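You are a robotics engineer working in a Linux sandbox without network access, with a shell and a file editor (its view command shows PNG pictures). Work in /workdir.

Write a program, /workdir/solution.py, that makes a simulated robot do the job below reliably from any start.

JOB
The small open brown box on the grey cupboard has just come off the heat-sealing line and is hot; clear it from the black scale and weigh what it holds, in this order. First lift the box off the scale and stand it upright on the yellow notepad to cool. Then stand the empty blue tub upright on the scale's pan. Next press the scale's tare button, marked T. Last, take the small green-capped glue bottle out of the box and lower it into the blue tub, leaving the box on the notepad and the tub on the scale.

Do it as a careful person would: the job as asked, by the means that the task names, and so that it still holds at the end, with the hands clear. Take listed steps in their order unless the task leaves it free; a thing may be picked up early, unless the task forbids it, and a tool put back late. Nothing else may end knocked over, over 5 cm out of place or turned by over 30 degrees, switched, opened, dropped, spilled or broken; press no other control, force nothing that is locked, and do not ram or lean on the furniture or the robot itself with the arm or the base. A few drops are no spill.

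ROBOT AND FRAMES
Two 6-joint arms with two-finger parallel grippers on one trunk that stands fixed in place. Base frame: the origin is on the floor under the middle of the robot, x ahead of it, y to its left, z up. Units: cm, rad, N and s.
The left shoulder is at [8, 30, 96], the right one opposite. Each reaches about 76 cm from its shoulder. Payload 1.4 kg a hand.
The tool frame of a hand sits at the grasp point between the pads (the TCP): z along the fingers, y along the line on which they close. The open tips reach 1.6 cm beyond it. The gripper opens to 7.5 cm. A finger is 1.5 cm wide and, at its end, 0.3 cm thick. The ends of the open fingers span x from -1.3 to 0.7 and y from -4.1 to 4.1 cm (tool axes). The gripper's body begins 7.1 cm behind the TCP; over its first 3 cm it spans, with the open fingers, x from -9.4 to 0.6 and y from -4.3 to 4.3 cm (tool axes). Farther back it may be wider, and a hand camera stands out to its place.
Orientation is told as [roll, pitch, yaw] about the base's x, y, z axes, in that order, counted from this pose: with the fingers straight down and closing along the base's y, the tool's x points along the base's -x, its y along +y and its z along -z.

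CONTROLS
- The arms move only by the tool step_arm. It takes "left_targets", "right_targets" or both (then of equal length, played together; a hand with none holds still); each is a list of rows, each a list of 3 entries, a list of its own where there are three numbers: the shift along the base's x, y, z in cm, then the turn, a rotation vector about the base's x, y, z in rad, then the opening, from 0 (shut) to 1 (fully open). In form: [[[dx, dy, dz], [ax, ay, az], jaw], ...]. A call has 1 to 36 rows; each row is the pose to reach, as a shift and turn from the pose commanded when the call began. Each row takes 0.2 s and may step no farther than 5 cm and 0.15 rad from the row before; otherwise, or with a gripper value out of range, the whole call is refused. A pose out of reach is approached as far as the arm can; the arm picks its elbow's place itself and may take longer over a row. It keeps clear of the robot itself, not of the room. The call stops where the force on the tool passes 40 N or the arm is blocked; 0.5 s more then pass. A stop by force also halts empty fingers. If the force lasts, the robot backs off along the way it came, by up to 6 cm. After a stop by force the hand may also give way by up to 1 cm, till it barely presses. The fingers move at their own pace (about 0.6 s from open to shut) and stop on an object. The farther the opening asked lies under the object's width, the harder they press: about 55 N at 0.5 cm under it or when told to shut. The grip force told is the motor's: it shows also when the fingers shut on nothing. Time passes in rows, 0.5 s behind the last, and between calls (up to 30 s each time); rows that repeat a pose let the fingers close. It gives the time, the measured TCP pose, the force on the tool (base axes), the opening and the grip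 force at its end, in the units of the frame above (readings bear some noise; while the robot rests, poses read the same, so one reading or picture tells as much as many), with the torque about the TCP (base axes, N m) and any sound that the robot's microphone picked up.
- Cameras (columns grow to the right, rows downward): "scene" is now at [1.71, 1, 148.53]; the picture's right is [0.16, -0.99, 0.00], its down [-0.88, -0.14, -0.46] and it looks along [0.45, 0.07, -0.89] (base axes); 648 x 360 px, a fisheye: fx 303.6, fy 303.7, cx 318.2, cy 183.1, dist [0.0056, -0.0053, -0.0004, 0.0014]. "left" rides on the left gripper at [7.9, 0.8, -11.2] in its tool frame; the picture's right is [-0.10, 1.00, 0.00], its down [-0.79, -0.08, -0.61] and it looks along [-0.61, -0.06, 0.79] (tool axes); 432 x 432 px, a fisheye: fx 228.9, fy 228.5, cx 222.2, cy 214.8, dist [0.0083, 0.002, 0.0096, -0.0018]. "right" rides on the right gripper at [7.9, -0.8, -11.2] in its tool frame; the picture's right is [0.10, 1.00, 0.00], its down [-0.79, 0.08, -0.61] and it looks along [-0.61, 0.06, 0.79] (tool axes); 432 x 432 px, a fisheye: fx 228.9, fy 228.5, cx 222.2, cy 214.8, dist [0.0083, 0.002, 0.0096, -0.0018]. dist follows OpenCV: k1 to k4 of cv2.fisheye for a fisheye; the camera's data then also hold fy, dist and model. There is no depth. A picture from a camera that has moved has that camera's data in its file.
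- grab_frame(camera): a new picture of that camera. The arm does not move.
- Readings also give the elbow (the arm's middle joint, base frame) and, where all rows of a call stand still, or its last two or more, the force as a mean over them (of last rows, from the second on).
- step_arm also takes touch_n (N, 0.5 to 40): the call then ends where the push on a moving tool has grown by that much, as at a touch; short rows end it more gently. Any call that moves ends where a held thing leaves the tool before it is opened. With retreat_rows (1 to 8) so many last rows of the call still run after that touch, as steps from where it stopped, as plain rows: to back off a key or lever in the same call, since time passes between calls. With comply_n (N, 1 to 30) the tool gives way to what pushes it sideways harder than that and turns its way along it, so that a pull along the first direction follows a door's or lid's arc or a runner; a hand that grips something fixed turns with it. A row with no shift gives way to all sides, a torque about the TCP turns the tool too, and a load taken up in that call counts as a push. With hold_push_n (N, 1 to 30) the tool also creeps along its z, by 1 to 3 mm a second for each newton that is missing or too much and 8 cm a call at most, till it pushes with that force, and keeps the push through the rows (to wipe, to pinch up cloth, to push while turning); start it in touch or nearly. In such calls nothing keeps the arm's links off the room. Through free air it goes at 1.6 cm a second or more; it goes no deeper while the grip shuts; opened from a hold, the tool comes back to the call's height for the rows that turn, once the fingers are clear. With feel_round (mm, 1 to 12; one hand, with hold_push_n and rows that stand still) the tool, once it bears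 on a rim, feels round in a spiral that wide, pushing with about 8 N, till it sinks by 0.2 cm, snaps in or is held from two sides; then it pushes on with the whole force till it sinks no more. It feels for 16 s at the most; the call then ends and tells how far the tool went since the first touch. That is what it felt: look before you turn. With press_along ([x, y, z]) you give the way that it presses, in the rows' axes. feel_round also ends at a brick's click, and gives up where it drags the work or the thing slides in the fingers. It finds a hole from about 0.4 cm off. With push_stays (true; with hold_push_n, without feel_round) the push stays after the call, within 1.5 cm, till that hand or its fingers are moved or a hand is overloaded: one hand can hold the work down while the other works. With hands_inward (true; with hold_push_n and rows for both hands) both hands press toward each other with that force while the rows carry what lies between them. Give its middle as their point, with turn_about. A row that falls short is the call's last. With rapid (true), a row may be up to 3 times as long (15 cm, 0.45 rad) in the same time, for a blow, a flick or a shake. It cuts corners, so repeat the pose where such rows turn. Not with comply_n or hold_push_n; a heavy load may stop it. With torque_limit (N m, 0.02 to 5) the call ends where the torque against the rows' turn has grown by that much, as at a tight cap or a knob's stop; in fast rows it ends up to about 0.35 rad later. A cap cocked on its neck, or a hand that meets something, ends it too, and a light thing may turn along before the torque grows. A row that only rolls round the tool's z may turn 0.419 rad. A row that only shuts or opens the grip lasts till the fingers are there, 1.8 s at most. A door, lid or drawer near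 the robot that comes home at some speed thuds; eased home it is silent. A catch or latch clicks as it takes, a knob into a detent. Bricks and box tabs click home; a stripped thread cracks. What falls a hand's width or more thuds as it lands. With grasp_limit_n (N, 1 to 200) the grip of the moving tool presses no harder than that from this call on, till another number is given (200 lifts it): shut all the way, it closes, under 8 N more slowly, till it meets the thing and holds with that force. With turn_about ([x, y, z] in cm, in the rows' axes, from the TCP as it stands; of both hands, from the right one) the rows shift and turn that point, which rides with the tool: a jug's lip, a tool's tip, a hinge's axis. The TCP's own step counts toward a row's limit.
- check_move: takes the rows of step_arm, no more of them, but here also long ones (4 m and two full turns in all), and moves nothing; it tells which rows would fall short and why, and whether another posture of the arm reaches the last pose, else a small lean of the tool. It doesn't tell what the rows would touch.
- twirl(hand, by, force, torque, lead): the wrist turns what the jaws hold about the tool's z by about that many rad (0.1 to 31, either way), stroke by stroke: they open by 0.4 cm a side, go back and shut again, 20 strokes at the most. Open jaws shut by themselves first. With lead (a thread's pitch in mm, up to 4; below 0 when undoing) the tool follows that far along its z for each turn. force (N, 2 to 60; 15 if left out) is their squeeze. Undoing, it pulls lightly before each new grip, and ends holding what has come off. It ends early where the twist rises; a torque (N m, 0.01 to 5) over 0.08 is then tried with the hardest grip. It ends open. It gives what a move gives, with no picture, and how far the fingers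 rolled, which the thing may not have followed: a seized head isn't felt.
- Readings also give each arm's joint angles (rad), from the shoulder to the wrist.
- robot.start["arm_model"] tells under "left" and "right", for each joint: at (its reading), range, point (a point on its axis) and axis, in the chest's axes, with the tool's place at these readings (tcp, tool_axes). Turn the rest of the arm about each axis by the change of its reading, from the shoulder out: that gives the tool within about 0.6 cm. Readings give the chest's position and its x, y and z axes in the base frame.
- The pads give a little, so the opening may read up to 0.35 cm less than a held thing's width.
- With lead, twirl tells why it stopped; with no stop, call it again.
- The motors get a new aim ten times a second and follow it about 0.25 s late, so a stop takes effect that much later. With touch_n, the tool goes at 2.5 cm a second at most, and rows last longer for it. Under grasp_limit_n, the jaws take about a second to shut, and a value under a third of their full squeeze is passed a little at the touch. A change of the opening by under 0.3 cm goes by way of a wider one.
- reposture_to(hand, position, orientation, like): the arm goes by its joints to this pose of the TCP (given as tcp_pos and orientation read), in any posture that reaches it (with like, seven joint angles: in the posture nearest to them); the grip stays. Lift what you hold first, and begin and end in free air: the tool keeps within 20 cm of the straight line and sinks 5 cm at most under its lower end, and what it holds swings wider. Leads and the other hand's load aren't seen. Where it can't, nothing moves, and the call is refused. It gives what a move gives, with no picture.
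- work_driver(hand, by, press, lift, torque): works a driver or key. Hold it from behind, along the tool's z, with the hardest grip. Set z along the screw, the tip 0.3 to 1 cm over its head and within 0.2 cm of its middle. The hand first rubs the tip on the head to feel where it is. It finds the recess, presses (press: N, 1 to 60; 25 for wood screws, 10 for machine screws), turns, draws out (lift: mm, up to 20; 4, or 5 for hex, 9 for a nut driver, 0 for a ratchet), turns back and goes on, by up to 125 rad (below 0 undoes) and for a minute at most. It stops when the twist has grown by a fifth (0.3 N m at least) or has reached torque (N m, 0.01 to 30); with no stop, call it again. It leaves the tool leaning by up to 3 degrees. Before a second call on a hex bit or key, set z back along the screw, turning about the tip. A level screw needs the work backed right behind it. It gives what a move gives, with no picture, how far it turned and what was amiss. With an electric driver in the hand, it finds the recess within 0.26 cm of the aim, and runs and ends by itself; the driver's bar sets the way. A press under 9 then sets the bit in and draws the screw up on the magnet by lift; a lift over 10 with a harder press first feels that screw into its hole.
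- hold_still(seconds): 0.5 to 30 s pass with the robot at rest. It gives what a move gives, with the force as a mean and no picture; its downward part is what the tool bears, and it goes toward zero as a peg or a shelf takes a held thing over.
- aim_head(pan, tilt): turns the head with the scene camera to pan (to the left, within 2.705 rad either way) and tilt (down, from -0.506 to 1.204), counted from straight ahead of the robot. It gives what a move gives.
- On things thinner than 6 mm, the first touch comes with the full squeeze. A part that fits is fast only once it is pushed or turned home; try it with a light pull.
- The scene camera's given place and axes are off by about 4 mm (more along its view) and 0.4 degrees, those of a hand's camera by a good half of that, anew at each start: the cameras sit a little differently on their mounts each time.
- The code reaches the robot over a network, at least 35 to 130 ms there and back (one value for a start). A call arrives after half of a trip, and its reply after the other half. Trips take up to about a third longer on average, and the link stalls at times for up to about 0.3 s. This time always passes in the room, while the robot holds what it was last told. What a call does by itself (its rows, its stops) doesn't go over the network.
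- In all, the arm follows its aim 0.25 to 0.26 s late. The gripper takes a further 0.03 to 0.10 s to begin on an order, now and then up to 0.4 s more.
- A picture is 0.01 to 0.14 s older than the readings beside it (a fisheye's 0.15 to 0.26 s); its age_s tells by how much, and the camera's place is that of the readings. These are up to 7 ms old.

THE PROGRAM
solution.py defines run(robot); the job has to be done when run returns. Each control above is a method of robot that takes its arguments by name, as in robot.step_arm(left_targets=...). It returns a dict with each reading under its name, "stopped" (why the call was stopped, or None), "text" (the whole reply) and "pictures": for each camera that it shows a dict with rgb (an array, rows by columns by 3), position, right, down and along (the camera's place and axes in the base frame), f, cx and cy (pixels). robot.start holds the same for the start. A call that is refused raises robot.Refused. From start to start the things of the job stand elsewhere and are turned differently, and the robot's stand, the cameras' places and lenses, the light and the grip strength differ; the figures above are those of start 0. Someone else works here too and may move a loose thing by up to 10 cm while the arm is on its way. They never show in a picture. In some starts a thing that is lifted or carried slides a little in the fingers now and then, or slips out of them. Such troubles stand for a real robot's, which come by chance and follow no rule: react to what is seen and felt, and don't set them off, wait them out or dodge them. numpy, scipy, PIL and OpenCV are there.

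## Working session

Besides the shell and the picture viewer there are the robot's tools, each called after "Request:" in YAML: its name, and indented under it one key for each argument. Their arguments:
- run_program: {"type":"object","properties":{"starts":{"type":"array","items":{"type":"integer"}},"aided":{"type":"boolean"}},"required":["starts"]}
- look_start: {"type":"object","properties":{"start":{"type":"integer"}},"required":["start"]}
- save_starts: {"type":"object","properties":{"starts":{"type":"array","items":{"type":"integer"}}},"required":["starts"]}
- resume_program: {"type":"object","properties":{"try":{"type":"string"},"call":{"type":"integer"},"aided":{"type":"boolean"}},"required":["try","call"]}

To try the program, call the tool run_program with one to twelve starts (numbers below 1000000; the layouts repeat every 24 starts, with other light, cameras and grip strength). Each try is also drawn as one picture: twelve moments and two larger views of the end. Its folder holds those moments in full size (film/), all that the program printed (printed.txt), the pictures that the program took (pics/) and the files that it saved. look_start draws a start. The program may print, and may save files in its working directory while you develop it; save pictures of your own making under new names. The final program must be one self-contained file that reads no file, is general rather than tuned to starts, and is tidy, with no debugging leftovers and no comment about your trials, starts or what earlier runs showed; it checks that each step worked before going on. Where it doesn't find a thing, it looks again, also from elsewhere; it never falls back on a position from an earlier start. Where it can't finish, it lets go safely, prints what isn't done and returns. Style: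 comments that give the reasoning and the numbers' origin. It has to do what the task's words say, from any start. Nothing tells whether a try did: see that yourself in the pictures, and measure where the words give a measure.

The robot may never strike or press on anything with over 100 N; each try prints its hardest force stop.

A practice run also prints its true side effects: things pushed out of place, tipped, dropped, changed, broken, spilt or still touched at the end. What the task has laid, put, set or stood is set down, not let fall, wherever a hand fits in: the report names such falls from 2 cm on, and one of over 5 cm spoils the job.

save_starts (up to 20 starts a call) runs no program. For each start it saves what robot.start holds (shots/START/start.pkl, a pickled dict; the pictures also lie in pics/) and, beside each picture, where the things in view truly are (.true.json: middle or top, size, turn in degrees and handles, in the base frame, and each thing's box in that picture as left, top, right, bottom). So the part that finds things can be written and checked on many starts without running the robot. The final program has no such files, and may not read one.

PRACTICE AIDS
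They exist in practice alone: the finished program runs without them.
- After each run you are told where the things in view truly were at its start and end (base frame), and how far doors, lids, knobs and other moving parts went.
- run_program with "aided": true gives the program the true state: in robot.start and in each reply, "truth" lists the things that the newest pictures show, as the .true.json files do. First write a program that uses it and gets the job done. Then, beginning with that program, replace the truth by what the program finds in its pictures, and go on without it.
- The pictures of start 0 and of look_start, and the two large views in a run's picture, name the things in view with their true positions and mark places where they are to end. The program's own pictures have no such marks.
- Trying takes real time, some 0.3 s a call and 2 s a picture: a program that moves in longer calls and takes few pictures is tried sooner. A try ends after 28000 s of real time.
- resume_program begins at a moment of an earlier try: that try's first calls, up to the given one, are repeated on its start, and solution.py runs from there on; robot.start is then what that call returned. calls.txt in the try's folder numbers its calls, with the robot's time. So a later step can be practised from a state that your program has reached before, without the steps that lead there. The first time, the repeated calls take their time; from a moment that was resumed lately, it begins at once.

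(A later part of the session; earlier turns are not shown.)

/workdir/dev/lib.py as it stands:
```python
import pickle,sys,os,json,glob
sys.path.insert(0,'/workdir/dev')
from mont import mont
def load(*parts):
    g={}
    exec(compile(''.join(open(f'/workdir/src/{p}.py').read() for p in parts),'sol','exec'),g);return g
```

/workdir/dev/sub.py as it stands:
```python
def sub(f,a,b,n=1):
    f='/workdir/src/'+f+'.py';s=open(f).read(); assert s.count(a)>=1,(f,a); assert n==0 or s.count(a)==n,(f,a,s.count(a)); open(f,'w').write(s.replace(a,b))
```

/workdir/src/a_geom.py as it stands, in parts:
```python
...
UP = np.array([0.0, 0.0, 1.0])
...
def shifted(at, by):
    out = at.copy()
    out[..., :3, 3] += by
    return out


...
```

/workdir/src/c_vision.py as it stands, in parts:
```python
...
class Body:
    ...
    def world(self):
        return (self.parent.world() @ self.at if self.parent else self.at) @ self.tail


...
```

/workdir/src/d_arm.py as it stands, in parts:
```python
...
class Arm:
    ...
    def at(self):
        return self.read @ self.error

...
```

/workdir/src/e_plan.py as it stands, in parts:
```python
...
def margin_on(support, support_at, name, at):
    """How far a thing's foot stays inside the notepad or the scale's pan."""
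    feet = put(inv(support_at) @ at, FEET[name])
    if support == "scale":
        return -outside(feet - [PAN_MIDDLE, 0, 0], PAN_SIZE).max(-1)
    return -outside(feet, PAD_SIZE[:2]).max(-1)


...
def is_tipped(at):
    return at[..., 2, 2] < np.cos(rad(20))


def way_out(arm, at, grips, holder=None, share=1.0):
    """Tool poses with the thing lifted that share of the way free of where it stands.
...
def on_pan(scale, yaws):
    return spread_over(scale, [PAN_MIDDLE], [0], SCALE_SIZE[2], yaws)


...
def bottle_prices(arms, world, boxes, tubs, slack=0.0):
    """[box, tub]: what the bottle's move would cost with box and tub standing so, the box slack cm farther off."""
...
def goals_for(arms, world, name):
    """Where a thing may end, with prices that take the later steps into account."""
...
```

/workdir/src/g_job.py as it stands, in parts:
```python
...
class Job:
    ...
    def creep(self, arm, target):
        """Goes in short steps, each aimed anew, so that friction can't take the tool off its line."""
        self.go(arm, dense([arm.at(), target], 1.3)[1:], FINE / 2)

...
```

```bash
cd /workdir; cat src/g_job*
```

```text
# ------------------------------------------------------------------ the job

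STEPS = {"box": "standing the box on the notepad", "tub": "standing the tub on the scale",
         "tare": "taring the scale", "bottle": "lowering the bottle into the tub"}
Held = namedtuple("Held", "arm name grip gap origin")
FREE, CARRY, FINE = 1.0, 3.0, 8.0           # paces: 1 is about 15 cm a second on average
PINCHED = {"box": (0.08, 0.9), "tub": (0.08, 1.1), "bottle": (1.9, 3.4)}    # openings that mean a hold
HEAD_AIMS = [(0.1, 0.75), (-0.15, 0.85), (0.35, 0.65)]      # pan and tilt; each shows the whole top
ZERO_WIDTH = 3.3                            # the display's "0 g" is 2.7 cm wide, and each digit adds 1.15


class Setback(Exception):
    """A step did not go as planned. The job looks again and goes on from what it sees."""


def parked(arm):
    """Beside the head's view of the cupboard, and well before its front edge."""
    return pose([34, 44 * arm.side, 106], leaning(0.9, 0.0))


def lookout(arm, world, tool, gap):
    """A pose behind and above a grip, from which the hand's camera sees into things."""
    ahead = unit(tool[:3, 2] * [1, 1, 0])
    home = homeward(arm, tool)
    over = max(np.arccos(-tool[2, 2]) - rad(46), 0)
    for rise, back, dip in itertools.product((8, 6.5, 5), (8, 11), (over, over / 2, 0)):
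        at = nudged(tool, np.r_[rise * UP + back * unit(home - 2 * ahead), dip * np.cross(UP, ahead)])
        if np.isfinite(arm.strain(at)) and clearance(world, put(at, hand_points(gap))) > 1.5:
            return at
    return shifted(tool, 5 * UP + 9 * home)


def backed_off(world, tool, gap, room):
    """The tool drawn out of a grip, half upward and half along its fingers, till it is over all rims."""
    way = unit(UP - tool[:3, 2])
    filled = [(SHAPES[name], inv(world[name])) for name in world.keys() & SKINS.keys()]
    for far in np.arange(0, 12, 0.25):
        points = put(shifted(tool, far * way), hand_points(gap))
        if all(solid.gap(put(frame, points)).min() > room for solid, frame in filled):
            break
    return shifted(tool, far * way)


class Job:
    def __init__(self, robot):
        self.robot, self.arms = robot, [Arm("left"), Arm("right")]
        self.world, self.grey, self.seen, self.missed = {}, {}, set(), set()
        self.held, self.heard, self.tared, self.presses = None, "", False, 0
        self.left, self.head_aims = list(STEPS), itertools.cycle(HEAD_AIMS)
        for arm in self.arms:
            arm.note(robot.start)
            arm.aimed = arm.read

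    # ---- moving

    def call(self, control, **arguments):
        reply = getattr(self.robot, control)(**arguments)
        self.heard = str(reply.get("heard"))
        for arm in self.arms:
            arm.note(reply)
        if self.held:
            self.follow()
        return reply

    def follow(self):
        """The held thing and its content go with the hand; once the fingers are shut, it has fallen."""
        arm, name, grip = self.held[:3]
        at = arm.at() @ inv(grip)
        if arm.gap < PINCHED[name][0]:
            print(f"The {name} has slipped out of the fingers.")
            self.held, at = None, at_rest(self.world, name, standing(*at[:2, 3], TABLE + 2, yaw_of(at))).at
        change = at @ inv(self.world[name])
        for rider in riders(self.world, name):
            self.world[rider] = change @ self.world[rider]

    def steer(self, arm, change, pace):
        """Moves the arm's aim along a straight line, starting and ending softly.

        Near the straight arm a short way takes a wide swing of the elbow, and that makes the soft
        arm bounce. So the aim stays short of it, and the rows are spaced by the joints' angles too.
        """
        end = nudged(arm.aimed, change) @ arm.error
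        change = change + np.r_[max(arm.posture(end).span - SPAN_MOST, 0) * homeward(arm, end), 0, 0, 0]
        shares = np.linspace(0, 1, 41)
        angles = arm.posture(np.array([nudged(arm.aimed, share * change) for share in shares]) @ arm.error)[2:]
        # At their fastest the rows step 1.57 times their mean: 4.7 cm or 0.12 rad.
        plain = max(norm(change[:3]) / 3.0, norm(change[3:]) / 0.075, 1e-6) / 40
        efforts = np.r_[0, np.cumsum(np.maximum(np.abs(np.diff(angles)).max(0) / 0.1, plain))]
        count = int(pace * efforts[-1]) + 2
        parts = -(-count // 36)
        eased = (1 - np.cos(np.linspace(0, np.pi, -(-count // parts) + 1))) / 2
        for part in range(parts):
            marks = np.interp((part + eased) / parts * efforts[-1], efforts, shares)
            steps = np.outer(marks[1:] - marks[0], change)
            rows = [[step[:3].tolist(), step[3:].tolist(), arm.jaw / FULL_GAP] for step in steps]
            held = self.held
            stopped = self.call("step_arm", **{arm.name + "_targets": rows})["stopped"]
            arm.aimed = arm.read if stopped else nudged(arm.aimed, steps[-1])
            if stopped or self.held is not held:
                raise Setback(f"The {arm.name} arm's move was cut short ({stopped}).")

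    def go(self, arm, path, pace):
        """Places are aimed at from where the tool reads, which takes out the friction's lag.

        Turns are not: chasing the sticky wrist would only throw the fingertips about.
        """
        for target in path:
            self.steer(arm, np.r_[(arm.reading_for(target) - arm.read)[:3, 3], arm.turn_toward(target)], pace)
            self.check_free(arm)

    def check_free(self, arm):
        """The soft arm gives way long before it feels much: a touch shows as more lag than friction makes.

        Friction leaves the free tool up to 0.8 cm aside of its aim, 0.9 over, 2.4 under and 3.5 degrees off.
        """
        lag = arm.lag()
        if norm(lag[:2]) > 1.7 or not -3.8 < lag[2] < 2.0 or norm(lag[3:]) > rad(6):
            raise Setback(f"The {arm.name} hand is held up.")

    def settle(self, arm, target, aside, high):
        """Nudges the aim until the tool is within these distances of the target's place."""
        for _ in range(5):
            off = (target - arm.at())[:3, 3]
            off[2] *= abs(off[2]) > high
            if norm(off) < aside:
                break
            self.steer(arm, np.r_[0.8 * off, 0, 0, 0], FINE)
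            self.check_free(arm)

    def creep(self, arm, target):
        """Goes in short steps, each aimed anew, so that friction can't take the tool off its line."""
        self.go(arm, dense([arm.at(), target], 1.3)[1:], FINE / 2)

    def ease(self, arm):
        """Takes back what the aim lies sideways or downward beyond the tool, so that it stops pressing."""
        lag = arm.lag()
        self.steer(arm, np.r_[lag[:2], max(lag[2], 0), lag[3:] * (norm(lag[3:]) > rad(4))], FREE)

    def travel(self, arm, target, pace=FREE):
        way = free_way(arm, self.world, arm.at(), target, arm.jaw)
        if way is None:
            raise Setback(f"There is no free way for the {arm.name} hand.")
        self.go(arm, way.poses, pace)

    def set_jaws(self, arm, gap, step=FULL_GAP):
        """Steps of under 0.3 cm would make the jaws open wider first."""
        count = max(int(abs(gap - arm.jaw) / step), 1)
        gaps = list(np.linspace(arm.jaw, gap, count + 1)[1:]) + [gap]
        arm.jaw, arm.sag = gap, np.zeros(3)
        self.call("step_arm", **{arm.name + "_targets": [[[0, 0, 0], [0, 0, 0], g / FULL_GAP] for g in gaps]})

    def park(self, arm):
        """Draws an empty hand out from among the things and takes it out of the head's view."""
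        target = parked(arm)
        if norm((arm.at() - target)[:3, 3]) > 4:
            way = None
            if self.world:
                self.creep(arm, backed_off(self.world, arm.at(), arm.jaw, 1.5))
                way = free_way(arm, self.world, arm.at(), target, arm.jaw)
            self.go(arm, way.poses if way else [shifted(arm.at(), 4 * UP + 8 * homeward(arm, arm.at())), target], FREE)

    # ---- looking

    def look(self, arm=None):
        """Takes the head's picture and a hand's, and corrects what is known of hand and things."""
        held = self.held
        self.call("hold_still", seconds=0.5)            # pictures are up to 0.26 s old
        if self.held is not held:
            raise Setback("The hand is empty.")
        pictures = {}
        for camera in ("scene", arm.name) if arm else ("scene",):
            pictures[camera] = self.robot.grab_frame(camera=camera)["pictures"][camera]
        scene = Scene(self.arms, self.world, pictures, self.grey, self.held)
        self.seen, self.missed = scene.explain()
        self.world = scene.world()
        if "bottle" in self.world and "bottle" not in scene.carried:
            self.world["bottle"] = at_rest(self.world, "bottle", self.world["bottle"]).at
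        if arm:
            marks = np.array([[0, 0]] + [score[1] for name, score in scene.scores.items() if name not in scene.carried])
            if self.held or surplus(marks, 0) > 25:
                arm.correct(scene.hands[arm.name].at, surplus(marks, 0.65) > 25)
        if self.held:
            self.held = self.held._replace(grip=inv(self.world[self.held.name]) @ arm.at())
        return scene

    def watch(self, arm, *needed):
        """A look on the way: nothing may have been moved, and what is needed must not be gone."""
        before = dict(self.world)
        scene = self.look(arm)
        for name in [name for name in THINGS if name not in scene.carried]:
            change = change_between(before[name], self.world[name])
            moved = max(norm(change[:3]), 10 * abs(np.sin(change[5])) * (name != "bottle")) > (1.5 if name in needed else 3)
            if moved or (name in needed and name in self.missed):
                raise Setback(f"The {name} is not where it was.")
        return scene

    def overlook(self, arm):
        """Shows the scale and its surroundings to a hand's camera from a safe distance."""
        if not arm.known():
            mount = mount_of(arm, self.robot.grab_frame(camera=arm.name)["pictures"][arm.name])
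            arm.mount = arm.mount if mount is None else mount
        target = self.world["scale"][:3, 3] if "scale" in self.world else np.array([60.0, 0, TABLE])
        place = np.array([target[0] - 19, target[1] + np.clip(30 * arm.side - target[1], -16, 16), 107])
        tool = pose(place, leaning(rad(42), np.arctan2(*(target - place)[1::-1]) * 0.7))
        self.travel(arm, shifted(tool, max(arm.posture(tool).span - 48, 0) * homeward(arm, tool)))
        scene = self.look(arm)
        self.park(arm)
        return scene

    def survey(self):
        """Finds the things with the arms out of the way, if need be with the head turned or by a hand.

        The bottle may be hidden in the box; it is looked for when its turn comes.
        """
        for arm in self.arms:
            self.park(arm)
        unseen = set(THINGS) - {"bottle"}
        for eye in [None] * len(HEAD_AIMS) + self.arms:
            self.overlook(eye) if eye else self.look()
            unseen -= self.seen
            if not unseen:
                return
            self.turn_head()
        raise Setback("Not found: " + ", ".join(sorted(unseen)) + ".")

    def turn_head(self):
        pan, tilt = next(self.head_aims)
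        self.call("aim_head", pan=pan, tilt=tilt)

    # ---- moving a thing

    def plan(self, name, takers):
        move = plan_move(self.arms, self.world, name, takers)
        if move is None:
            raise Setback(f"No grip of the {name} is in reach.")
        if abs(move.gap - move.arm.jaw) > 0.1:
            self.set_jaws(move.arm, move.gap)
        return move

    def take(self, name):
        """Closes in on a thing, looking after each stage, and grips it. Returns its goal."""
        move = self.plan(name, self.arms)
        arm = move.arm
        self.travel(arm, lookout(arm, self.world, self.world[name] @ move.grip, move.gap))
        self.watch(arm, name)
        move = self.plan(name, [arm])

        def aim(room=None):
            tool = self.world[name] @ move.grip
            return backed_off(self.world, tool, move.gap, room) if room else tool

        aside = 0.15 if name == "bottle" else 0.25
        sighted = name in self.seen
        self.travel(arm, aim(2.2), CARRY)
        self.watch(arm, name)
        if not sighted and name not in self.seen:
            raise Setback(f"The {name} is not to be seen.")
        self.creep(arm, aim(0.7))
        self.settle(arm, aim(0.7), 0.25, 0.5)
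        self.watch(arm, name)
        self.settle(arm, aim(0.7), aside, 0.6)
        self.creep(arm, aim())
        self.settle(arm, aim(), aside, 0.3)
        self.watch(arm, name)
        self.settle(arm, aim(), aside + 0.05, 0.45)
        self.set_jaws(arm, 0.0, 0.45)
        if not PINCHED[name][0] < arm.gap < PINCHED[name][1]:
            self.set_jaws(arm, move.gap, 0.45)
            raise Setback(f"The fingers did not close on the {name}.")
        self.held = Held(arm, name, inv(self.world[name]) @ arm.at(), move.gap, self.world[name])
        return move.goal

    def lift(self):
        """Takes the held thing up and out of what it stands in, unless it is free already."""
        arm, name, grip = self.held[:3]
        start = self.world[name]
        source = holder_at(self.world, name, start)
        feet = put(start, FEET[name])
        lacking = 1 - (feet[:, 2] - levels_under(self.world, feet)).min() / 2
        shares = np.linspace(0, 1, 5)[1:] if source else [min(lacking, 1)]
        if shares[-1] > 0.2:
            path = [way_out(arm, start, grip, source, share) for share in shares]
            self.go(arm, path, FINE)
            if (path[-1] - arm.at())[2, 3] > 0.4:
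                self.go(arm, path[-1:], FINE)

    def level(self):
        """Turns a lifted container upright, as the tall bottle in it falls over at little more than 5 degrees."""
        arm, name, grip = self.held[:3]
        # After a rise, some 40 % of the wrist's lag is friction; the rest is the load's and stays.
        arm.sag = 0.6 * arm.lag()[3:] @ arm.read[:3, :3]
        tool = pose(arm.at()[:3, 3], turn(yaw_of(self.world[name]) * UP) @ grip[:3, :3])
        if not np.isfinite(arm.strain(tool, SPAN_MOST)):
            return arm.at()
        self.go(arm, [tool], FINE)
        return tool

    def deliver(self, goal=None):
        """Carries the held thing to the goal, else to the best place in reach, and sets it down."""
        arm, name = self.held[:2]
        self.lift()
        self.watch(arm)
        if name in CONTAINERS and self.held.grip[2, 3] > CONTAINERS[name].height:
            print(f"The {name} has sunk to the fingertips; it is put back for a new grip.")
            goal = self.held.origin
        start = self.level() if name in CONTAINERS else arm.at()
        way = goal is not None and carrying_way(arm, self.world, name, start, self.held.grip, goal)
        if not way:
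            move = plan_move(self.arms, self.world, name, [arm], self.held.grip)
            goal = move.goal if move else self.held.origin
            way = carrying_way(arm, self.world, name, start, self.held.grip, goal)
        if not way:
            raise Setback(f"There is no free way for the {name}.")
        support = support_of(self.world, name, goal)
        local = inv(self.world.get(support, np.eye(4))) @ goal

        def place():
            return self.world.get(support, np.eye(4)) @ local

        def aim(share):
            return way_out(arm, place(), self.held.grip, holder_at(self.world, name, place()), share)

        self.go(arm, way.poses[:-1] + [shifted(way.poses[-1], 0.5 * UP)], CARRY)
        self.watch(arm, support)
        self.settle(arm, aim(1), 0.3, 1.2)
        self.go(arm, [aim(share) for share in ((0.8, 0.55, 0.3, 0.12) if support in CONTAINERS else (0.65,))], FINE)
        self.watch(arm)
        self.set_down(place())

    def set_down(self, goal):
        """Lowers the held thing upright onto its place until it sinks no more, and lets go."""
        arm, name, grip, gap = self.held[:4]
        self.settle(arm, shifted(goal, 1.2 * UP) @ grip, 0.2, 1.2)
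        stalled = 0
        for _ in range(16):
            off, was = (goal @ grip - arm.at())[:3, 3], arm.read[2, 3]
            self.steer(arm, np.r_[0.6 * off[:2] * (off[2] < -0.5), -0.4, arm.turn_toward(goal @ grip)], FINE)
            stalled = stalled + 1 if off[2] > -0.6 and was - arm.read[2, 3] < 0.12 else 0
            print("   lower %.2f lag %.2f" % (self.world[name][2, 3] - goal[2, 3], arm.lag()[2]))
            if stalled == 2 or arm.lag()[2] > 1.7:
                break
        self.steer(arm, np.r_[0, 0, 0.7, 0, 0, 0], FINE)
        self.held = None
        self.set_jaws(arm, max(gap, 4.0) if name == "bottle" else gap, 0.45)

    # ---- the scale

    def face_scale(self):
        """Brings shut fingers over the T key. Returns the arm, and its pose at some height over the key."""
        arm, grip = plan_press(self.arms, self.world)

        def aim(height, back=0):
            return shifted(self.world["scale"] @ grip, [-back, 0, height])

        self.set_jaws(arm, 0.0)
        self.travel(arm, aim(7, 3))
        return arm, aim

    def shows_zero(self, arm):
        width = lettering_width(self.look(arm).views[1], self.world["scale"])
        print("   width", width)
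        if width is None:
            raise Setback("The display can't be read.")
        return width < ZERO_WIDTH

    def tare(self):
        """Presses the T key with the shut fingertips; the display must then show a single digit."""
        arm, aim = self.face_scale()
        self.watch(arm, "scale")
        self.go(arm, [aim(3)], CARRY)
        self.watch(arm, "scale")
        self.creep(arm, aim(0.8))
        self.watch(arm, "scale")
        self.settle(arm, aim(0.8), 0.15, 0.5)
        # The arm yields about 0.5 cm per newton; each further press is a little firmer.
        self.presses += 1
        for _ in range(12):
            off = (aim(0) - arm.at())[:3, 3]
            self.steer(arm, np.r_[0.6 * off[:2], -0.7, 0, 0, 0], FINE / 2)
            print("   press", -off.round(2), arm.lag()[:3].round(1))
            if "click" in self.heard or arm.lag()[2] > min(2 + self.presses, 5):
                break
        self.ease(arm)
        self.go(arm, [aim(3), aim(7, 3)], CARRY)
        self.tared = self.shows_zero(arm)
        if not self.tared:
            raise Setback("The display does not show 0 g.")

    def bottle_weighs(self):
        """Whether the scale bears the bottle, for when the tub's walls hide it from the head."""
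        arm = self.face_scale()[0]
        zero = self.shows_zero(arm)
        self.park(arm)
        return not zero

    # ---- the whole

    def steps_left(self):
        """What is still to do as things stand, in the task's order."""
        world = self.world
        # A box on the notepad is moved again if the bottle can't be reached in it there.
        reach = bottle_prices(self.arms, world, world["box"][None], on_pan(world["scale"], [0]), 0.2)
        done = {"box": margin_on("pad", world["pad"], "box", world["box"]) > -0.3 and np.isfinite(reach).all(),
                "tub": margin_on("scale", world["scale"], "tub", world["tub"]) > -0.3,
                "tare": self.tared,
                "bottle": holder_of(world, world["bottle"]) == "tub" and ("bottle" in self.seen or self.bottle_weighs())}
        return [step for step in STEPS if not done[step]]

    def advance(self):
        """Does what is due as things now stand."""
        if self.held:
            # While something else is lost from sight, the load goes back so that the head can search.
            self.deliver(self.held.origin if self.missed - {"bottle"} else None)
        self.survey()
        for arm in self.arms:
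            if not arm.known():
                self.overlook(arm)
        self.left = self.steps_left()
        if self.left[:1] == ["tare"]:
            self.tare()
        elif self.left:
            if self.left[0] == "tub" and "bottle" in self.left:
                self.tared = False                      # the tare has to follow the tub
            self.deliver(self.take(self.left[0]))

    def attempt(self, action, *arguments):
        """Tells whether an action went through. After a setback no hand is left pressing on anything."""
        try:
            action(*arguments)
            return True
        except (Setback, self.robot.Refused) as reason:
            print("Setback:", reason)
            for arm in self.arms:
                with contextlib.suppress(Setback, self.robot.Refused):
                    self.ease(arm)
            return False

    def give_up(self):
        """Stands a held thing back where it came from, or else where it is, and clears the hands."""
        if self.held:
            self.attempt(self.deliver, self.held.origin)
        if self.held:
            self.attempt(self.set_down, at_rest(self.world, self.held.name, self.world[self.held.name]).at)
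        for arm in self.arms:
            self.attempt(self.park, arm)
        print("Not done: " + "; ".join(STEPS[step] for step in self.left) + ".")

    def work(self):
        self.turn_head()
        setbacks = 0
        for _ in range(24):                             # four steps, and room for new grips and setbacks
            setbacks += not self.attempt(self.advance)
            if not self.left:
                print("DONE")
                return
            if setbacks > 7:
                break
        self.give_up()


def run(robot):
    Job(robot).work()
```

```bash
cd /workdir/dev; export OMP_NUM_THREADS=1; cat build.sh; cat pl2.py; cat sub.py; cat mock.py | head -150; ls; ls ../runs 2>/dev/null | tail -5; ls ..
```

```text
#!/bin/bash
cd /workdir
P="src/a_geom.py src/b_things.py src/c_vision.py src/d_arm.py src/e_plan.py src/f_eyes.py src/g_job.py"
if [ "$1" = final ]; then cat $P > solution.py; else cat $P src/z_dev.py > solution.py; fi
python3 -c "import ast;ast.parse(open('solution.py').read())"; wc -l solution.py
from pl import *
arms=[Arm('left'),Arm('right')]
def solve(w,names):
    out=[]
    for name in names:
        for k in range(4):
            if name=='box' and margin_on('pad',w['pad'],name,w['box'])>-.3 and np.isfinite(bottle_prices(arms,w,w['box'][None],on_pan(w['scale'],[0]),.2)).all(): break
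            m=plan_move(arms,w,name,arms)
            if m is None: out.append(name+' NONE');break
            out.append(desc(m,w,name)+(' SHORT' if name=='box' and abs(m.grip[0,3])>6 else ''))
            if name=='box': w['bottle']=m.goal@inv(w['box'])@w['bottle']
            w[name]=m.goal
            if {'box':lambda:0,'tub':lambda:m.goal[2,3]>83.7,'bottle':lambda:holder_of(w,m.goal)=='tub'}[name](): break
    return ' | '.join(out)
for s in map(int,sys.argv[1:]):
    w=true_world(s);t=time.time();print(s,solve(w,['box']),'%.0fs'%(time.time()-t),flush=True)
    for side in (1,-1):
        v=dict(w);v['bottle']=v['box']@standing(0.3,0,0,side*np.pi/2)@TIPPED
        print('    ',side,solve(v,['box','tub','bottle']),flush=True)
def sub(f,a,b,n=1):
    f='/workdir/src/'+f+'.py';s=open(f).read(); assert s.count(a)>=1,(f,a); assert n==0 or s.count(a)==n,(f,a,s.count(a)); open(f,'w').write(s.replace(a,b))
"""Offline smoke test: kinematic robot, flat-coloured ray-cast pictures.  mock.py START [event ...]"""
from lib import *
import cv2,time
G=load('a_geom','b_things','c_vision','d_arm','e_plan','f_eyes','g_job','z_dev');globals().update(G)
from pl import true_world
np.set_printoptions(precision=2,suppress=True,linewidth=200)
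class Mock:
    class Refused(Exception): pass
    def draw(self,*a): pass
    def __init__(s,start,events):
        s.w=true_world(start);d=pickle.load(open(f'/workdir/shots/{start%24}/start.pkl','rb'));s.d=d;s.events=events
        s.a={n:Arm(n) for n in('left','right')};s.held=None;s.n=0;s.tare=0;s.head=d['head pan, tilt'];s.rays={};s.count={}
        r=np.random.default_rng(start)
        for n,a in s.a.items():
            a.note(d);a.aimed=a.read.copy();a.error=nudged(np.eye(4),r.normal(size=6)*([.5]*3+[.025]*3));a.cam=inv(a.read)@camera_pose(d['pictures'][n])
        s.start={**d,**s.reply()}
    def reply(s,stopped=None):
        o={'stopped':stopped,'text':'','t':s.n}
        for n,a in s.a.items():
            o.update({n+'_tcp_pos':list(a.read[:3,3]),n+'_orientation':list(Rotation.from_matrix(a.read[:3,:3]@STRAIGHT_DOWN).as_euler('xyz')),n+'_finger_gap':a.gap,
              n+'_elbow':list((np.array([8,30*a.side,96])+a.posture(a.at())[1])/2+[0,0,12]),n+'_contact_force':[0,0,0]})
        return o
    def hold_still(s,seconds): return s.reply()
    def aim_head(s,pan,tilt): s.head=pan,tilt;return s.reply()
    def put_thing(s,name,at):
        if holder_of(s.w,s.w['bottle'])==name: s.w['bottle']=at@inv(s.w[name])@s.w['bottle']
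        s.w[name]=at
    def level(s,name,at):
        h=name=='bottle' and holder_of(s.w,standing(*at[:2,3],84))
        return s.w[h][2,3]+CONTAINERS[h].floor if h else levels_under(s.w,at[None,:3,3])[0]
    def drop(s,lie=False):
        a,name,g=s.held;at=s.w[name];z=s.level(name,at);print('      [mock] %s let go %.1f high'%(name,at[2,3]-z))
        s.put_thing(name,standing(*at[:2,3],z,yaw_of(at)));s.held=None
        if lie: s.w[name]=lie(s,name)
    def step_arm(s,left_targets=None,right_targets=None,**k):
        s.n+=1
        for n,rows in(('left',left_targets),('right',right_targets)):
            if not rows: continue
            a=s.a[n];assert 1<=len(rows)<=36;prev=np.zeros(6);base=a.aimed
            for r in rows:
                c=np.r_[r[0],r[1]];assert norm((c-prev)[:3])<=5 and norm((c-prev)[3:])<=.15 and 0<=r[2]<=1,(c,prev);prev=c
                a.aimed=nudged(base,c);a.read=a.aimed.copy();a.gap=r[2]*7.5
                if not np.isfinite(a.strain(a.at(),51.7)): print('      [mock] out of reach',a.posture(a.at())[0].round(1))
                if s.held and s.held[0] is a:
                    name=s.held[1];wd=2.55 if name=='bottle' else .2
                    if a.gap>wd+.2: s.drop();continue
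                    a.gap=wd;at=a.at()@inv(s.held[2]);low=s.level(name,at)-at[2,3]
                    if low>0 and lean_of(at)<.3: a.read=shifted(a.read,low*UP)
                    s.put_thing(name,a.at()@inv(s.held[2]))
                elif not s.held:
                    for name in('bottle','box','tub'):
                        line=put(inv(s.w[name])@a.at(),np.array([[.3,y,.8] for y in np.linspace(-.4,.4,9)]))
                        if a.gap<(2.7 if name=='bottle' else .3) and gap_to(name,line).min()<.1: s.held=a,name,inv(s.w[name])@a.at();a.gap=2.55 if name=='bottle' else .2;s.count[name]=s.count.get(name,0)+1;break
                tip=(inv(s.w['scale'])@a.at()@np.r_[FINGERTIP,1])[:3]-BUTTON
                if a.gap<.1 and norm(tip[:2])<3 and tip[2]<-.2:
                    a.read=shifted(a.read,(-.2-tip[2])*UP)
                    if norm(tip[:2])<1.1 and tip[2]<-1: s.tare=s.weight()
                skip=(s.held[1],) if s.held else ()
                if a.gap>1 and clearance(s.w,put(a.at(),hand_points(a.gap)),skip)<-.1 and not (a.gap<2.9 and len(set(map(str,[q[0] for q in rows])))==1): print('      [mock] touch',s.n,{m:round(gap_to(m,put(inv(t)@a.at(),hand_points(a.gap))).min(),1) for m,t in s.w.items()})
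                for e in list(s.events):
                    out=e(s,a)
                    if out: s.events.remove(e)
                    if isinstance(out,str): return s.reply(out)
        return s.reply()
    def weight(s):
        return sum(m for n,m in(('box',20),('tub',45),('bottle',45)) if outside(put(inv(s.w['scale']),s.w[n][None,:3,3]),SCALE_SIZE[:2])[0]<0 and not(s.held and s.held[1]==n))
    def grab_frame(s,camera):
        p=dict(s.d['pictures'][camera])
        if camera=='scene':
            R=turn([0,0,s.head[0]])@turn([0,s.head[1],0]);told=true=pose([3.7,.8,151.1],np.array([-R[:,1],-R[:,2],R[:,0]]).T)
        else: a=s.a[camera];told,true=a.read@a.cam,a.at()@a.cam
        p.update(position=told[:3,3],right=told[:3,0],down=told[:3,1],along=told[:3,2])
        v=View(p,Body(np.eye(4)))
        if camera not in s.rays: s.rays[camera]=v.rays(np.stack(np.meshgrid(np.arange(v.width),np.arange(v.height)),-1)).reshape(-1,3).astype(np.float32)
        rays=s.rays[camera]@true[:3,:3].T.astype(np.float32);eye=true[:3,3];depth=np.full(len(rays),1e3,np.float32);im=np.tile(np.float32([140,150,185]),(len(rays),1))
        parts=[(Solid(block([47,92],[-50,70],[0,82])),np.eye(4),(100,105,112)),(SHAPES['scale'],s.w['scale'],(35,36,42)),(SHAPES['display'],s.w['scale'],(140,160,145)),(SHAPES['pad'],s.w['pad'],(165,170,115)),
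          (Solid(disc(3.2,0),disc(3.2,8.8)),s.w['bottle'],(120,70,20)),(Solid(disc(2.7,8.8),disc(2.7,11)),s.w['bottle'],(15,90,55))]
        txt=str(s.weight()-s.tare)+' g'
        for i,ch in enumerate(txt):
            y=(len(txt)/2-i-.5)*1.05
            if ch!=' ': parts.append((Solid(block([-9.3,-8.1],[y-.35,y+.35],[1.9,1.92])),s.w['scale'],(30,35,30)))
        for n,col in(('box',(95,75,35)),('tub',(20,25,110))):
            c=CONTAINERS[n];parts+=[(q,s.w[n],col) for q in SCREENS[n]+[Solid(ring(*c.foot,0,0),ring(*c.foot,0,c.floor))]]
        for a in s.a.values():
            parts+=[(q,b.world(),(40,40,42)) for q,b,_ in a.screens(Body(a.at()))[:-2] if q.gap(put(inv(b.world()),eye[None]))[0]>1]
            parts+=[(SHAPES[n],a.at()@pose([0,sd*a.gap/2,0]),(40,40,42)) for n,sd in TIPS.items()]
        for q,at,col in parts:
            c=put(at,q.corners);m=c.mean(0)-eye;rr=norm(c-c.mean(0),axis=1).max()
            idx=np.nonzero(rays@unit(m)>(np.sqrt(1-(rr/norm(m))**2) if rr<norm(m) else -1))[0]
            e=put(inv(at),eye[None])[0];en,le=q.crossings(e,e+300*rays[idx]@at[:3,:3]);t=en.max(1)*300
            hit=(t<le.min(1)*300)&(t<depth[idx])&(t>0);depth[idx[hit]]=t[hit];im[idx[hit]]=col
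        p['rgb']=cv2.GaussianBlur(im.reshape(v.height,v.width,3),(0,0),.6).astype(np.uint8)
        T=[dict(name=TRUE_NAMES[n],centre=put(at,np.array([[0,0,MIDDLES[n]]]))[0]) for n,at in s.w.items()]
        return dict(pictures={camera:p},truth=T)
def mover(name,d,dyaw=0,near=9):
    def e(s,a):
        if not s.held and gap_to(name,put(inv(s.w[name]),a.at()[None,:3,3]))[0]<near and s.n>8:
            print('      [mock] moved',name);at=nudged(s.w[name],np.r_[d,0,0,0,dyaw]);at[2,3]=82 if name in('pad','scale') else s.level(name,at);s.put_thing(name,at);return True
    return e
def slip(name,after,lie=False):
    def e(s,a):
        if s.held and s.held[1]==name and norm(s.w[name][:3,3]-e.__dict__.setdefault('p',s.w[name][:3,3]))>after:
            s.drop(lie);a.gap=0;return 'the held thing left the tool'
    return e
def slide(name,after,c):
    def e(s,a):
        if s.held and s.held[1]==name and norm(s.w[name][:3,3]-e.__dict__.setdefault('p',s.w[name][:3,3]))>after:
            at=s.w[name];tcp=a.at()[:3,3];at=shifted(pose(tcp,turn(c[3]*a.at()[:3,1]))@shifted(at,-tcp),c[:3]);s.held=a,name,inv(at)@a.at();print('      [mock] slid');return True
    return e
def lying(yaw): return lambda s,n:standing(*s.w[n][:2,3],s.w[n][2,3]+1.6,yaw)@pose([-3,0,0],turn([0,np.pi/2,0]))
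def leaning_in(yaw,lean): return lambda s,n:standing(*s.w[n][:2,3],s.w[n][2,3]+1.6*np.sin(lean),yaw+yaw_of(s.w[holder_of(s.w,s.w[n])]))@pose([0,0,0],turn([0,lean,0]))
if __name__=='__main__':
    m=Mock(int(sys.argv[1]),[eval(e) for e in sys.argv[2:]]);t=time.time();G['run'](m);w=m.w
    print('END box margin %.1f tub margin %.1f tare %d bottle in %s calls %d %.0fs'%(margin_on('pad',w['pad'],'box',w['box']),margin_on('scale',w['scale'],'tub',w['tub']),m.tare,holder_of(w,w['bottle']),m.n,time.time()-t))
bounce.py
build.sh
col.pkl
col.py
cols.py
cols012.pkl
cols013.pkl
e1.py
err.py
first.py
gaps.py
hands.pkl
hands.py
jo.py
jo2.py
jo3.py
kin.pkl
kin.py
kin0.py
kin2.py
lag.py
lib.py
m0.png
m1.png
m2.png
m3.png
mock.py
mont.py
multi.py
pics.py
pl.py
pl2.py
r0.txt
r1.txt
reach.py
replay.pkl
replay.py
rp.sh
see.py
shape.py
slides.py
spans.py
sub.py
sum.sh
t1.py
t2.py
t3.py
t4.py
t5.py
t6.py
tab.py
tipfit.py
tipfit2.py
tips.py
topple.py
tr.sh
tri.py
tru.py
why.py
win.py
worst.py
z.png
z1.png
z2.png
z3.png
019_start324
019_start325
019_start329
019_start330
019_start335
dev
pics
runs
shots
solution.py
src
src_old3
src_old4
start0
```

```bash
cd /workdir/dev; export OMP_NUM_THREADS=1; python3 - <<'E'
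from sub import sub
sub('g_job','''        shares = np.linspace(0, 1, 5)[1:] if source else [min(lacking, 1)]
        if shares[-1] > 0.2:
''','''        shares = np.linspace(0, 1, 5)[1:] if source else [min(lacking, 1)]
        if source and is_tipped(start):
            self.creep(arm, shifted(arm.at(), UP))
            self.creep(arm, way_out(arm, start, grip, source, 0.0))
        if shares[-1] > 0.2:
''')
E
cat pl.py; (timeout 550 python3 pl2.py 13 > p13.txt 2>&1 &) ; timeout 550 python3 pl2.py 23; sleep 5; cat p13.txt
```

```text
from lib import *
import time
globals().update(load('a_geom','b_things','c_vision','d_arm','e_plan','f_eyes','g_job'))
np.set_printoptions(precision=2,suppress=True,linewidth=200)
def true_world(s):
    T={}
    for c in ['scene','left','right']:
        for t in json.load(open(f'/workdir/shots/{s%24}/pics/000_{c}.true.json'))['things']: T.setdefault(t['name'],t)
    def st(n,z,dy=0): t=T[n];return standing(t['centre'][0],t['centre'][1],z,rad(t['yaw']+dy))
    return dict(box=st('small open box',83.8),tub=st('blue tub',82),pad=st('notepad',82,90),scale=st('kitchen scale',82,90),bottle=st('small open box',84.1))

def desc(m,w,name):
    t=m.goal@m.grip;p=w[name]@m.grip
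    where='tub' if name=='bottle' and holder_of(w,m.goal)=='tub' else {82.0:'table',82.8:'pad',83.8:'pan'}.get(round(m.goal[2,3],1))
    ex=' m%.1f'%margin_on('pad',w['pad'],name,m.goal) if where=='pad' else ''
    if name=='bottle': ex+=' g%.1f'%m.gap
    way=carrying_way(m.arm,w,name,way_out(m.arm,w[name],m.grip,holder_at(w,name,w[name])),m.grip,m.goal);ex+=' w%.1f'%way.price
    return '%s %s>%s%s p%.0f d%.1f s%.1f/%.1f (%.1f)'%(name,m.arm.name[0],where,ex,np.degrees(np.arccos(-p[2,2])),{'box':12.2,'tub':8.8,'bottle':11}[name]-m.grip[2,3],m.arm.posture(p)[0],m.arm.posture(t)[0],m.price)
if __name__=='__main__':
  arms=[Arm('left'),Arm('right')]
  for s in map(int,sys.argv[1:]):
    w=true_world(s);out=[];t=time.time()
    for name in ('box','tub','bottle'):
        for k in range(3):
            m=plan_move(arms,w,name,arms)
            if m is None: out.append(name+' NONE');break
            out.append(desc(m,w,name))
            if name=='box': w['bottle']=m.goal@inv(w['box'])@w['bottle']
            w[name]=m.goal
            if {'box':lambda:margin_on('pad',w['pad'],name,m.goal)>.9,'tub':lambda:m.goal[2,3]>83.7,'bottle':lambda:holder_of(w,m.goal)=='tub'}[name](): break
    print(s,' | '.join(out),'%.0fs'%(time.time()-t),flush=True)
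23 box l>table w0.6 p48 d1.8 s44.1/45.7 (19.3) | box r>pad m4.0 w0.8 p48 d1.8 s46.6/46.1 (8.9) 8s
     1 tub l>pan w0.8 p48 d2.0 s46.1/45.0 (3.6) | bottle r>tub g5.0 w1.3 p56 d1.2 s43.7/48.4 (3.1)
     -1 box r>pad m3.7 w0.2 p72 d1.0 s48.5/45.9 (5.1) | tub l>pan w0.8 p48 d2.0 s46.1/45.0 (3.6) | bottle r>tub g5.0 w1.2 p56 d1.2 s47.0/48.4 (2.9)
13 box r>pad m3.4 w1.5 p72 d0.6 s49.8/45.2 (12.8) 5s
     1 box r>pad m0.8 w0.2 p72 d1.0 s46.1/48.1 (18.6) | tub l>pan w0.9 p64 d0.6 s48.8/40.6 (10.0) | bottle r>tub g3.4 w1.2 p64 d0.4 s50.3/44.6 (6.9)
     -1 box r>pad m0.8 w0.3 p72 d1.0 s47.6/46.9 (9.3) | tub l>pan w0.9 p64 d0.6 s48.8/40.6 (7.5) | bottle r>tub g3.4 w1.1 p60 d0.9 s49.2/45.3 (4.3)
```

```bash
cd /workdir/dev; export OMP_NUM_THREADS=1; python3 - <<'E'
from sub import sub
sub('g_job','''        # A box on the notepad is moved again if the bottle can't be reached in it there.
        reach = bottle_prices(self.arms, world, world["box"][None], on_pan(world["scale"], [0]), 0.2)
        done = {"box": margin_on("pad", world["pad"], "box", world["box"]) > -0.3 and np.isfinite(reach).all(),
''','''        # A box on the notepad is moved again if the bottle is out of reach there, but not elsewhere on it.
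        awkward = (np.isinf(bottle_prices(self.arms, world, world["box"][None], on_pan(world["scale"], [0]), 0.2)).any()
                   and goals_for(self.arms, world, "box")[1].min() < OUT_OF_REACH)
        done = {"box": margin_on("pad", world["pad"], "box", world["box"]) > -0.3 and not awkward,
''')
sub('e_plan','''np.minimum(later, 40)''','''np.minimum(later, OUT_OF_REACH)''')
sub('e_plan','''Way = namedtuple("Way", "price poses")''','''OUT_OF_REACH = 40.0         # price of a place for the box from which the bottle can't be taken
Way = namedtuple("Way", "price poses")''')
E
cat see.py; cat lib.py; cat ../src/z_dev.py; ls -d ../019* ../runs/* | tail -30
```

```text
"""see.py RUN call... : redoes the looks that ended at these calls and draws them"""
from lib import *
import cv2
globals().update(load('a_geom','b_things','c_vision','d_arm','e_plan','f_eyes','g_job'))
np.set_printoptions(precision=2,suppress=True,linewidth=200)
def rundir(r): return r if os.path.isdir(r) else sorted(glob.glob(f'/workdir/runs/*_start{r}'))[-1]
_c={}
def logs(run):
    run=rundir(run)
    if run not in _c: _c.clear();_c[run]=pickle.load(open(run+'/log.pkl','rb'))
    return _c[run]
def scene_of(run,call):
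    log,looks=logs(run)
    av,world,cams,grey,held=dict(looks)[call]
    arms=[Arm('left'),Arm('right')]
    for a,v in zip(arms,av): vars(a).update(v)
    pics={c:log[call-len(cams)+1+i][2]['pictures'][c] for i,c in enumerate(cams)}
    held=held and Held(arms[held[0]=='right'],*(list(held[1:])+[0,0])[:4])
    truth={t['name']:t for i in range(len(cams)) for t in log[call-i][2].get('truth',[])}
    return Scene(arms,world,pics,dict(grey),held),arms,cams,truth
def draw(sc,v,s=1.5,crop=None):
    im=cv2.resize((255*(v.rgb[:,:,::-1]/255)**.7).astype(np.uint8),None,fx=s,fy=s,interpolation=cv2.INTER_CUBIC)
    for n,b in sc.bodies.items():
        for shape in shapes_of(n):
            pts,px,w=outline_in(v,shape,b,sc.screens(),.25)
            if len(px)<4: continue
            o,f=find_edges(v,shape,px,w,3)
            for p,ok in zip(px,f&(abs(o)<1.5)): cv2.circle(im,tuple(np.round(((p+.5)*s-.5)*4).astype(int)),3,(0,255,0) if ok else (0,0,255),-1,cv2.LINE_AA,2)
    if v.width==432: return im[:int(300*s)][::-1,::-1].copy()
    return im
try: shapes_of
except NameError: shapes_of=lambda n:PARTS[n]
def redo(run,call):
    sc,arms,cams,truth=scene_of(run,call)
    return sc,sc.explain(),truth
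if __name__=='__main__':
    # see.py START call[s] ... ; AT=col,row zooms on the head's picture
    ims=[];cx,cy=[int(v) for v in os.environ.get("AT","330,185").split(",")]
    for c in sys.argv[2:]:
        sc,res,truth=redo(sys.argv[1],int(c.rstrip('s')))
        print(c,res,{n:(b.world()[:3,3].round(1).tolist(),sc.scores[n].round(2).tolist()) for n,b in sc.bodies.items()})
        im=draw(sc,sc.views[0],6)[6*(cy-38):6*(cy+37),6*(cx-54):6*(cx+54)] if c.endswith('s') else draw(sc,sc.views[-1])
        cv2.putText(im,c,(5,20),0,.6,(0,255,255),2);ims.append(im)
    while len(ims)%2: ims.append(0*ims[0])
    cv2.imwrite('z.png',np.vstack([np.hstack(ims[i:i+2]) for i in range(0,len(ims),2)]))
import pickle,sys,os,json,glob
sys.path.insert(0,'/workdir/dev')
from mont import mont
def load(*parts):
    g={}
    exec(compile(''.join(open(f'/workdir/src/{p}.py').read() for p in parts),'sol','exec'),g);return g


# ---- development only
import pickle, traceback, time, io, contextlib


class Recorder:
    def __init__(self, robot):
        self.robot, self.start, self.Refused, self.log = robot, robot.start, robot.Refused, [("start", {}, robot.start)]
        self.truth, self.last, self.looks, self.bias = {}, robot.start, [], None

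    def __getattr__(self, name):
        def call(**arguments):
            reply = getattr(self.robot, name)(**arguments)
            self.log.append((name, arguments, reply))
            if name == "grab_frame":
                self.truth.update({t["name"]: t for t in reply.get("truth", [])})
            else:
                self.last = reply
            if reply.get("stopped"):
                print("   call", len(self.log) - 1, "stopped:", reply["stopped"])
            for key in reply:
                if key == "heard" and reply[key]:
                    print("   call", len(self.log) - 1, key, reply[key])
            return reply
        return call


TRUE_NAMES = {"box": "small open box", "tub": "blue tub", "pad": "notepad", "scale": "kitchen scale", "bottle": "lid"}
MIDDLES = {"box": 6.1, "tub": 4.4, "pad": .4, "scale": .9, "bottle": 9.9}


def trace(self, scene, arm):
    r = self.robot
    out = "#%d %s" % (len(r.log) - 1, arm.name[0] if arm else "-")
    if arm:
        hand = scene.hands[arm.name]
        c = change_between(hand.prior, hand.at)
        out += " dh%.1f/%.1f" % (norm(c[:3]), np.degrees(norm(c[3:])))
    for name in THINGS:
        if name in scene.scores:
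            t = r.truth.get(TRUE_NAMES[name])
            e = t and put(self.world[name], np.array([[0, 0, MIDDLES[name]]]))[0] - t["centre"]
            if t and name == "scale" and r.bias is None:
                r.bias = e
            e = t and e - (0 if r.bias is None else r.bias)
            score = scene.scores[name]
            if name in self.missed or getattr(self, "meant", [0])[0] == name or (t and norm(e) > 0.7) or score[:, 0] @ (score[:, 1] - .7) < -2:
                out += " %s%s[%s]" % (name[:3], "!" if name in self.missed else "" if name in self.seen else "?",
                                      ",".join("%d:%d" % (n, 100 * s) for n, s in score))
                if t:
                    out += "(%.1f %.1f %.1f%s)" % (*e, " tilt%d" % t["tilt"] if t.get("tilt") else "")
    if arm:
        out += " lag%s" % change_between(arm.aimed, arm.read)[:3].round(1)
        if getattr(self, "meant", None):
            c = change_between(self.world[self.meant[0]] @ self.meant[1].grip, arm.at())
            out += " off%s/%.0f" % (np.array([c[:3] @ unit(arm.at()[:3, 2] * [1, 1, 0]), c[:3] @ arm.at()[:3, 1], c[2]]).round(2), np.degrees(norm(c[3:])))
    if self.held:
        at = self.world[self.held.name]
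        slid = scene.bodies[self.held.name].at
        out += " HELD z%.2f lean%.1f gap%.2f slid%.1f/%.0f" % (at[2, 3], np.degrees(lean_of(at)), self.held.arm.gap, norm(slid[:3, 3]), np.degrees(norm(turn_of(slid[:3, :3]))))
    r.truth = {}
    r.looks.append((len(r.log) - 1, scene.before))
    print(out)
    if hasattr(type(r.robot), "draw"):
        r.robot.draw(self, scene, len(r.log) - 1)


def say(self, m, name):
    p = self.world[name] @ m.grip
    self.meant = name, m
    print("PLAN %s %s > %s gap %.1f pitch %.0f yaw %.0f grip %s span %.1f/%.1f price %.1f" % (
        name, m.arm.name, m.goal[:3, 3].round(1), m.gap, np.degrees(np.arccos(-p[2, 2])), np.degrees(np.arctan2(p[1, 2], p[0, 2])),
        m.grip[:3, 3].round(1), m.arm.posture(p).span, m.arm.posture(m.goal @ m.grip)[0], m.price))


job_look, job_plan, job_mount = Job.look, Job.plan, mount_of


def traced_look(self, arm=None):
    scene = job_look(self, arm)
    trace(self, scene, arm)
    return scene


def traced_plan(self, name, takers):
    move = job_plan(self, name, takers)
    if len(takers) == 1:
        say(self, move, name)
    return move


def mount_of(arm, picture):
    out = job_mount(arm, picture)
    if out is None:
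        print("NO MOUNT")
    return out


Job.look, Job.plan = traced_look, traced_plan
scene_init = Scene.__init__


def kept_init(self, arms, world, pictures, grey, held):
    self.before = ([dict(vars(a)) for a in arms], dict(world), list(pictures), dict(grey), held and (held.arm.name, *held[1:]))
    scene_init(self, arms, world, pictures, grey, held)


Scene.__init__ = kept_init
real_run = run


def run(robot):
    recorder = Recorder(robot)
    if hasattr(type(robot), "draw"):
        return real_run(recorder)
    text, began = io.StringIO(), time.time()
    with contextlib.redirect_stdout(text):
        try:
            real_run(recorder)
        except Exception:
            print("CRASH", traceback.format_exc())
    text.write("real %.0f s, own %.0f s\n" % (time.time() - began, time.process_time()))
    open("trace.txt", "w").write(text.getvalue())
    for name, arguments, reply in recorder.log:
        reply.pop("text", None) if not reply.get("stopped") else None
    pickle.dump((recorder.log, recorder.looks), open("log.pkl", "wb"))
../runs/013_start117
../runs/013_start118
../runs/014_start106
../runs/014_start107
../runs/014_start108
../runs/014_start201
../runs/014_start203
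../runs/014_start206
../runs/014_start208
../runs/014_start211
../runs/014_start212
../runs/014_start213
../runs/014_start214
../runs/014_start215
../runs/015_start215
../runs/016_start215
../runs/017_start215
../runs/018_start215
../runs/019_start312
../runs/019_start313
../runs/019_start314
../runs/019_start315
../runs/019_start319
../runs/019_start320
../runs/019_start323
../runs/019_start324
../runs/019_start325
../runs/019_start329
../runs/019_start330
../runs/019_start335ls: cannot access '../019*': No such file or directory
```

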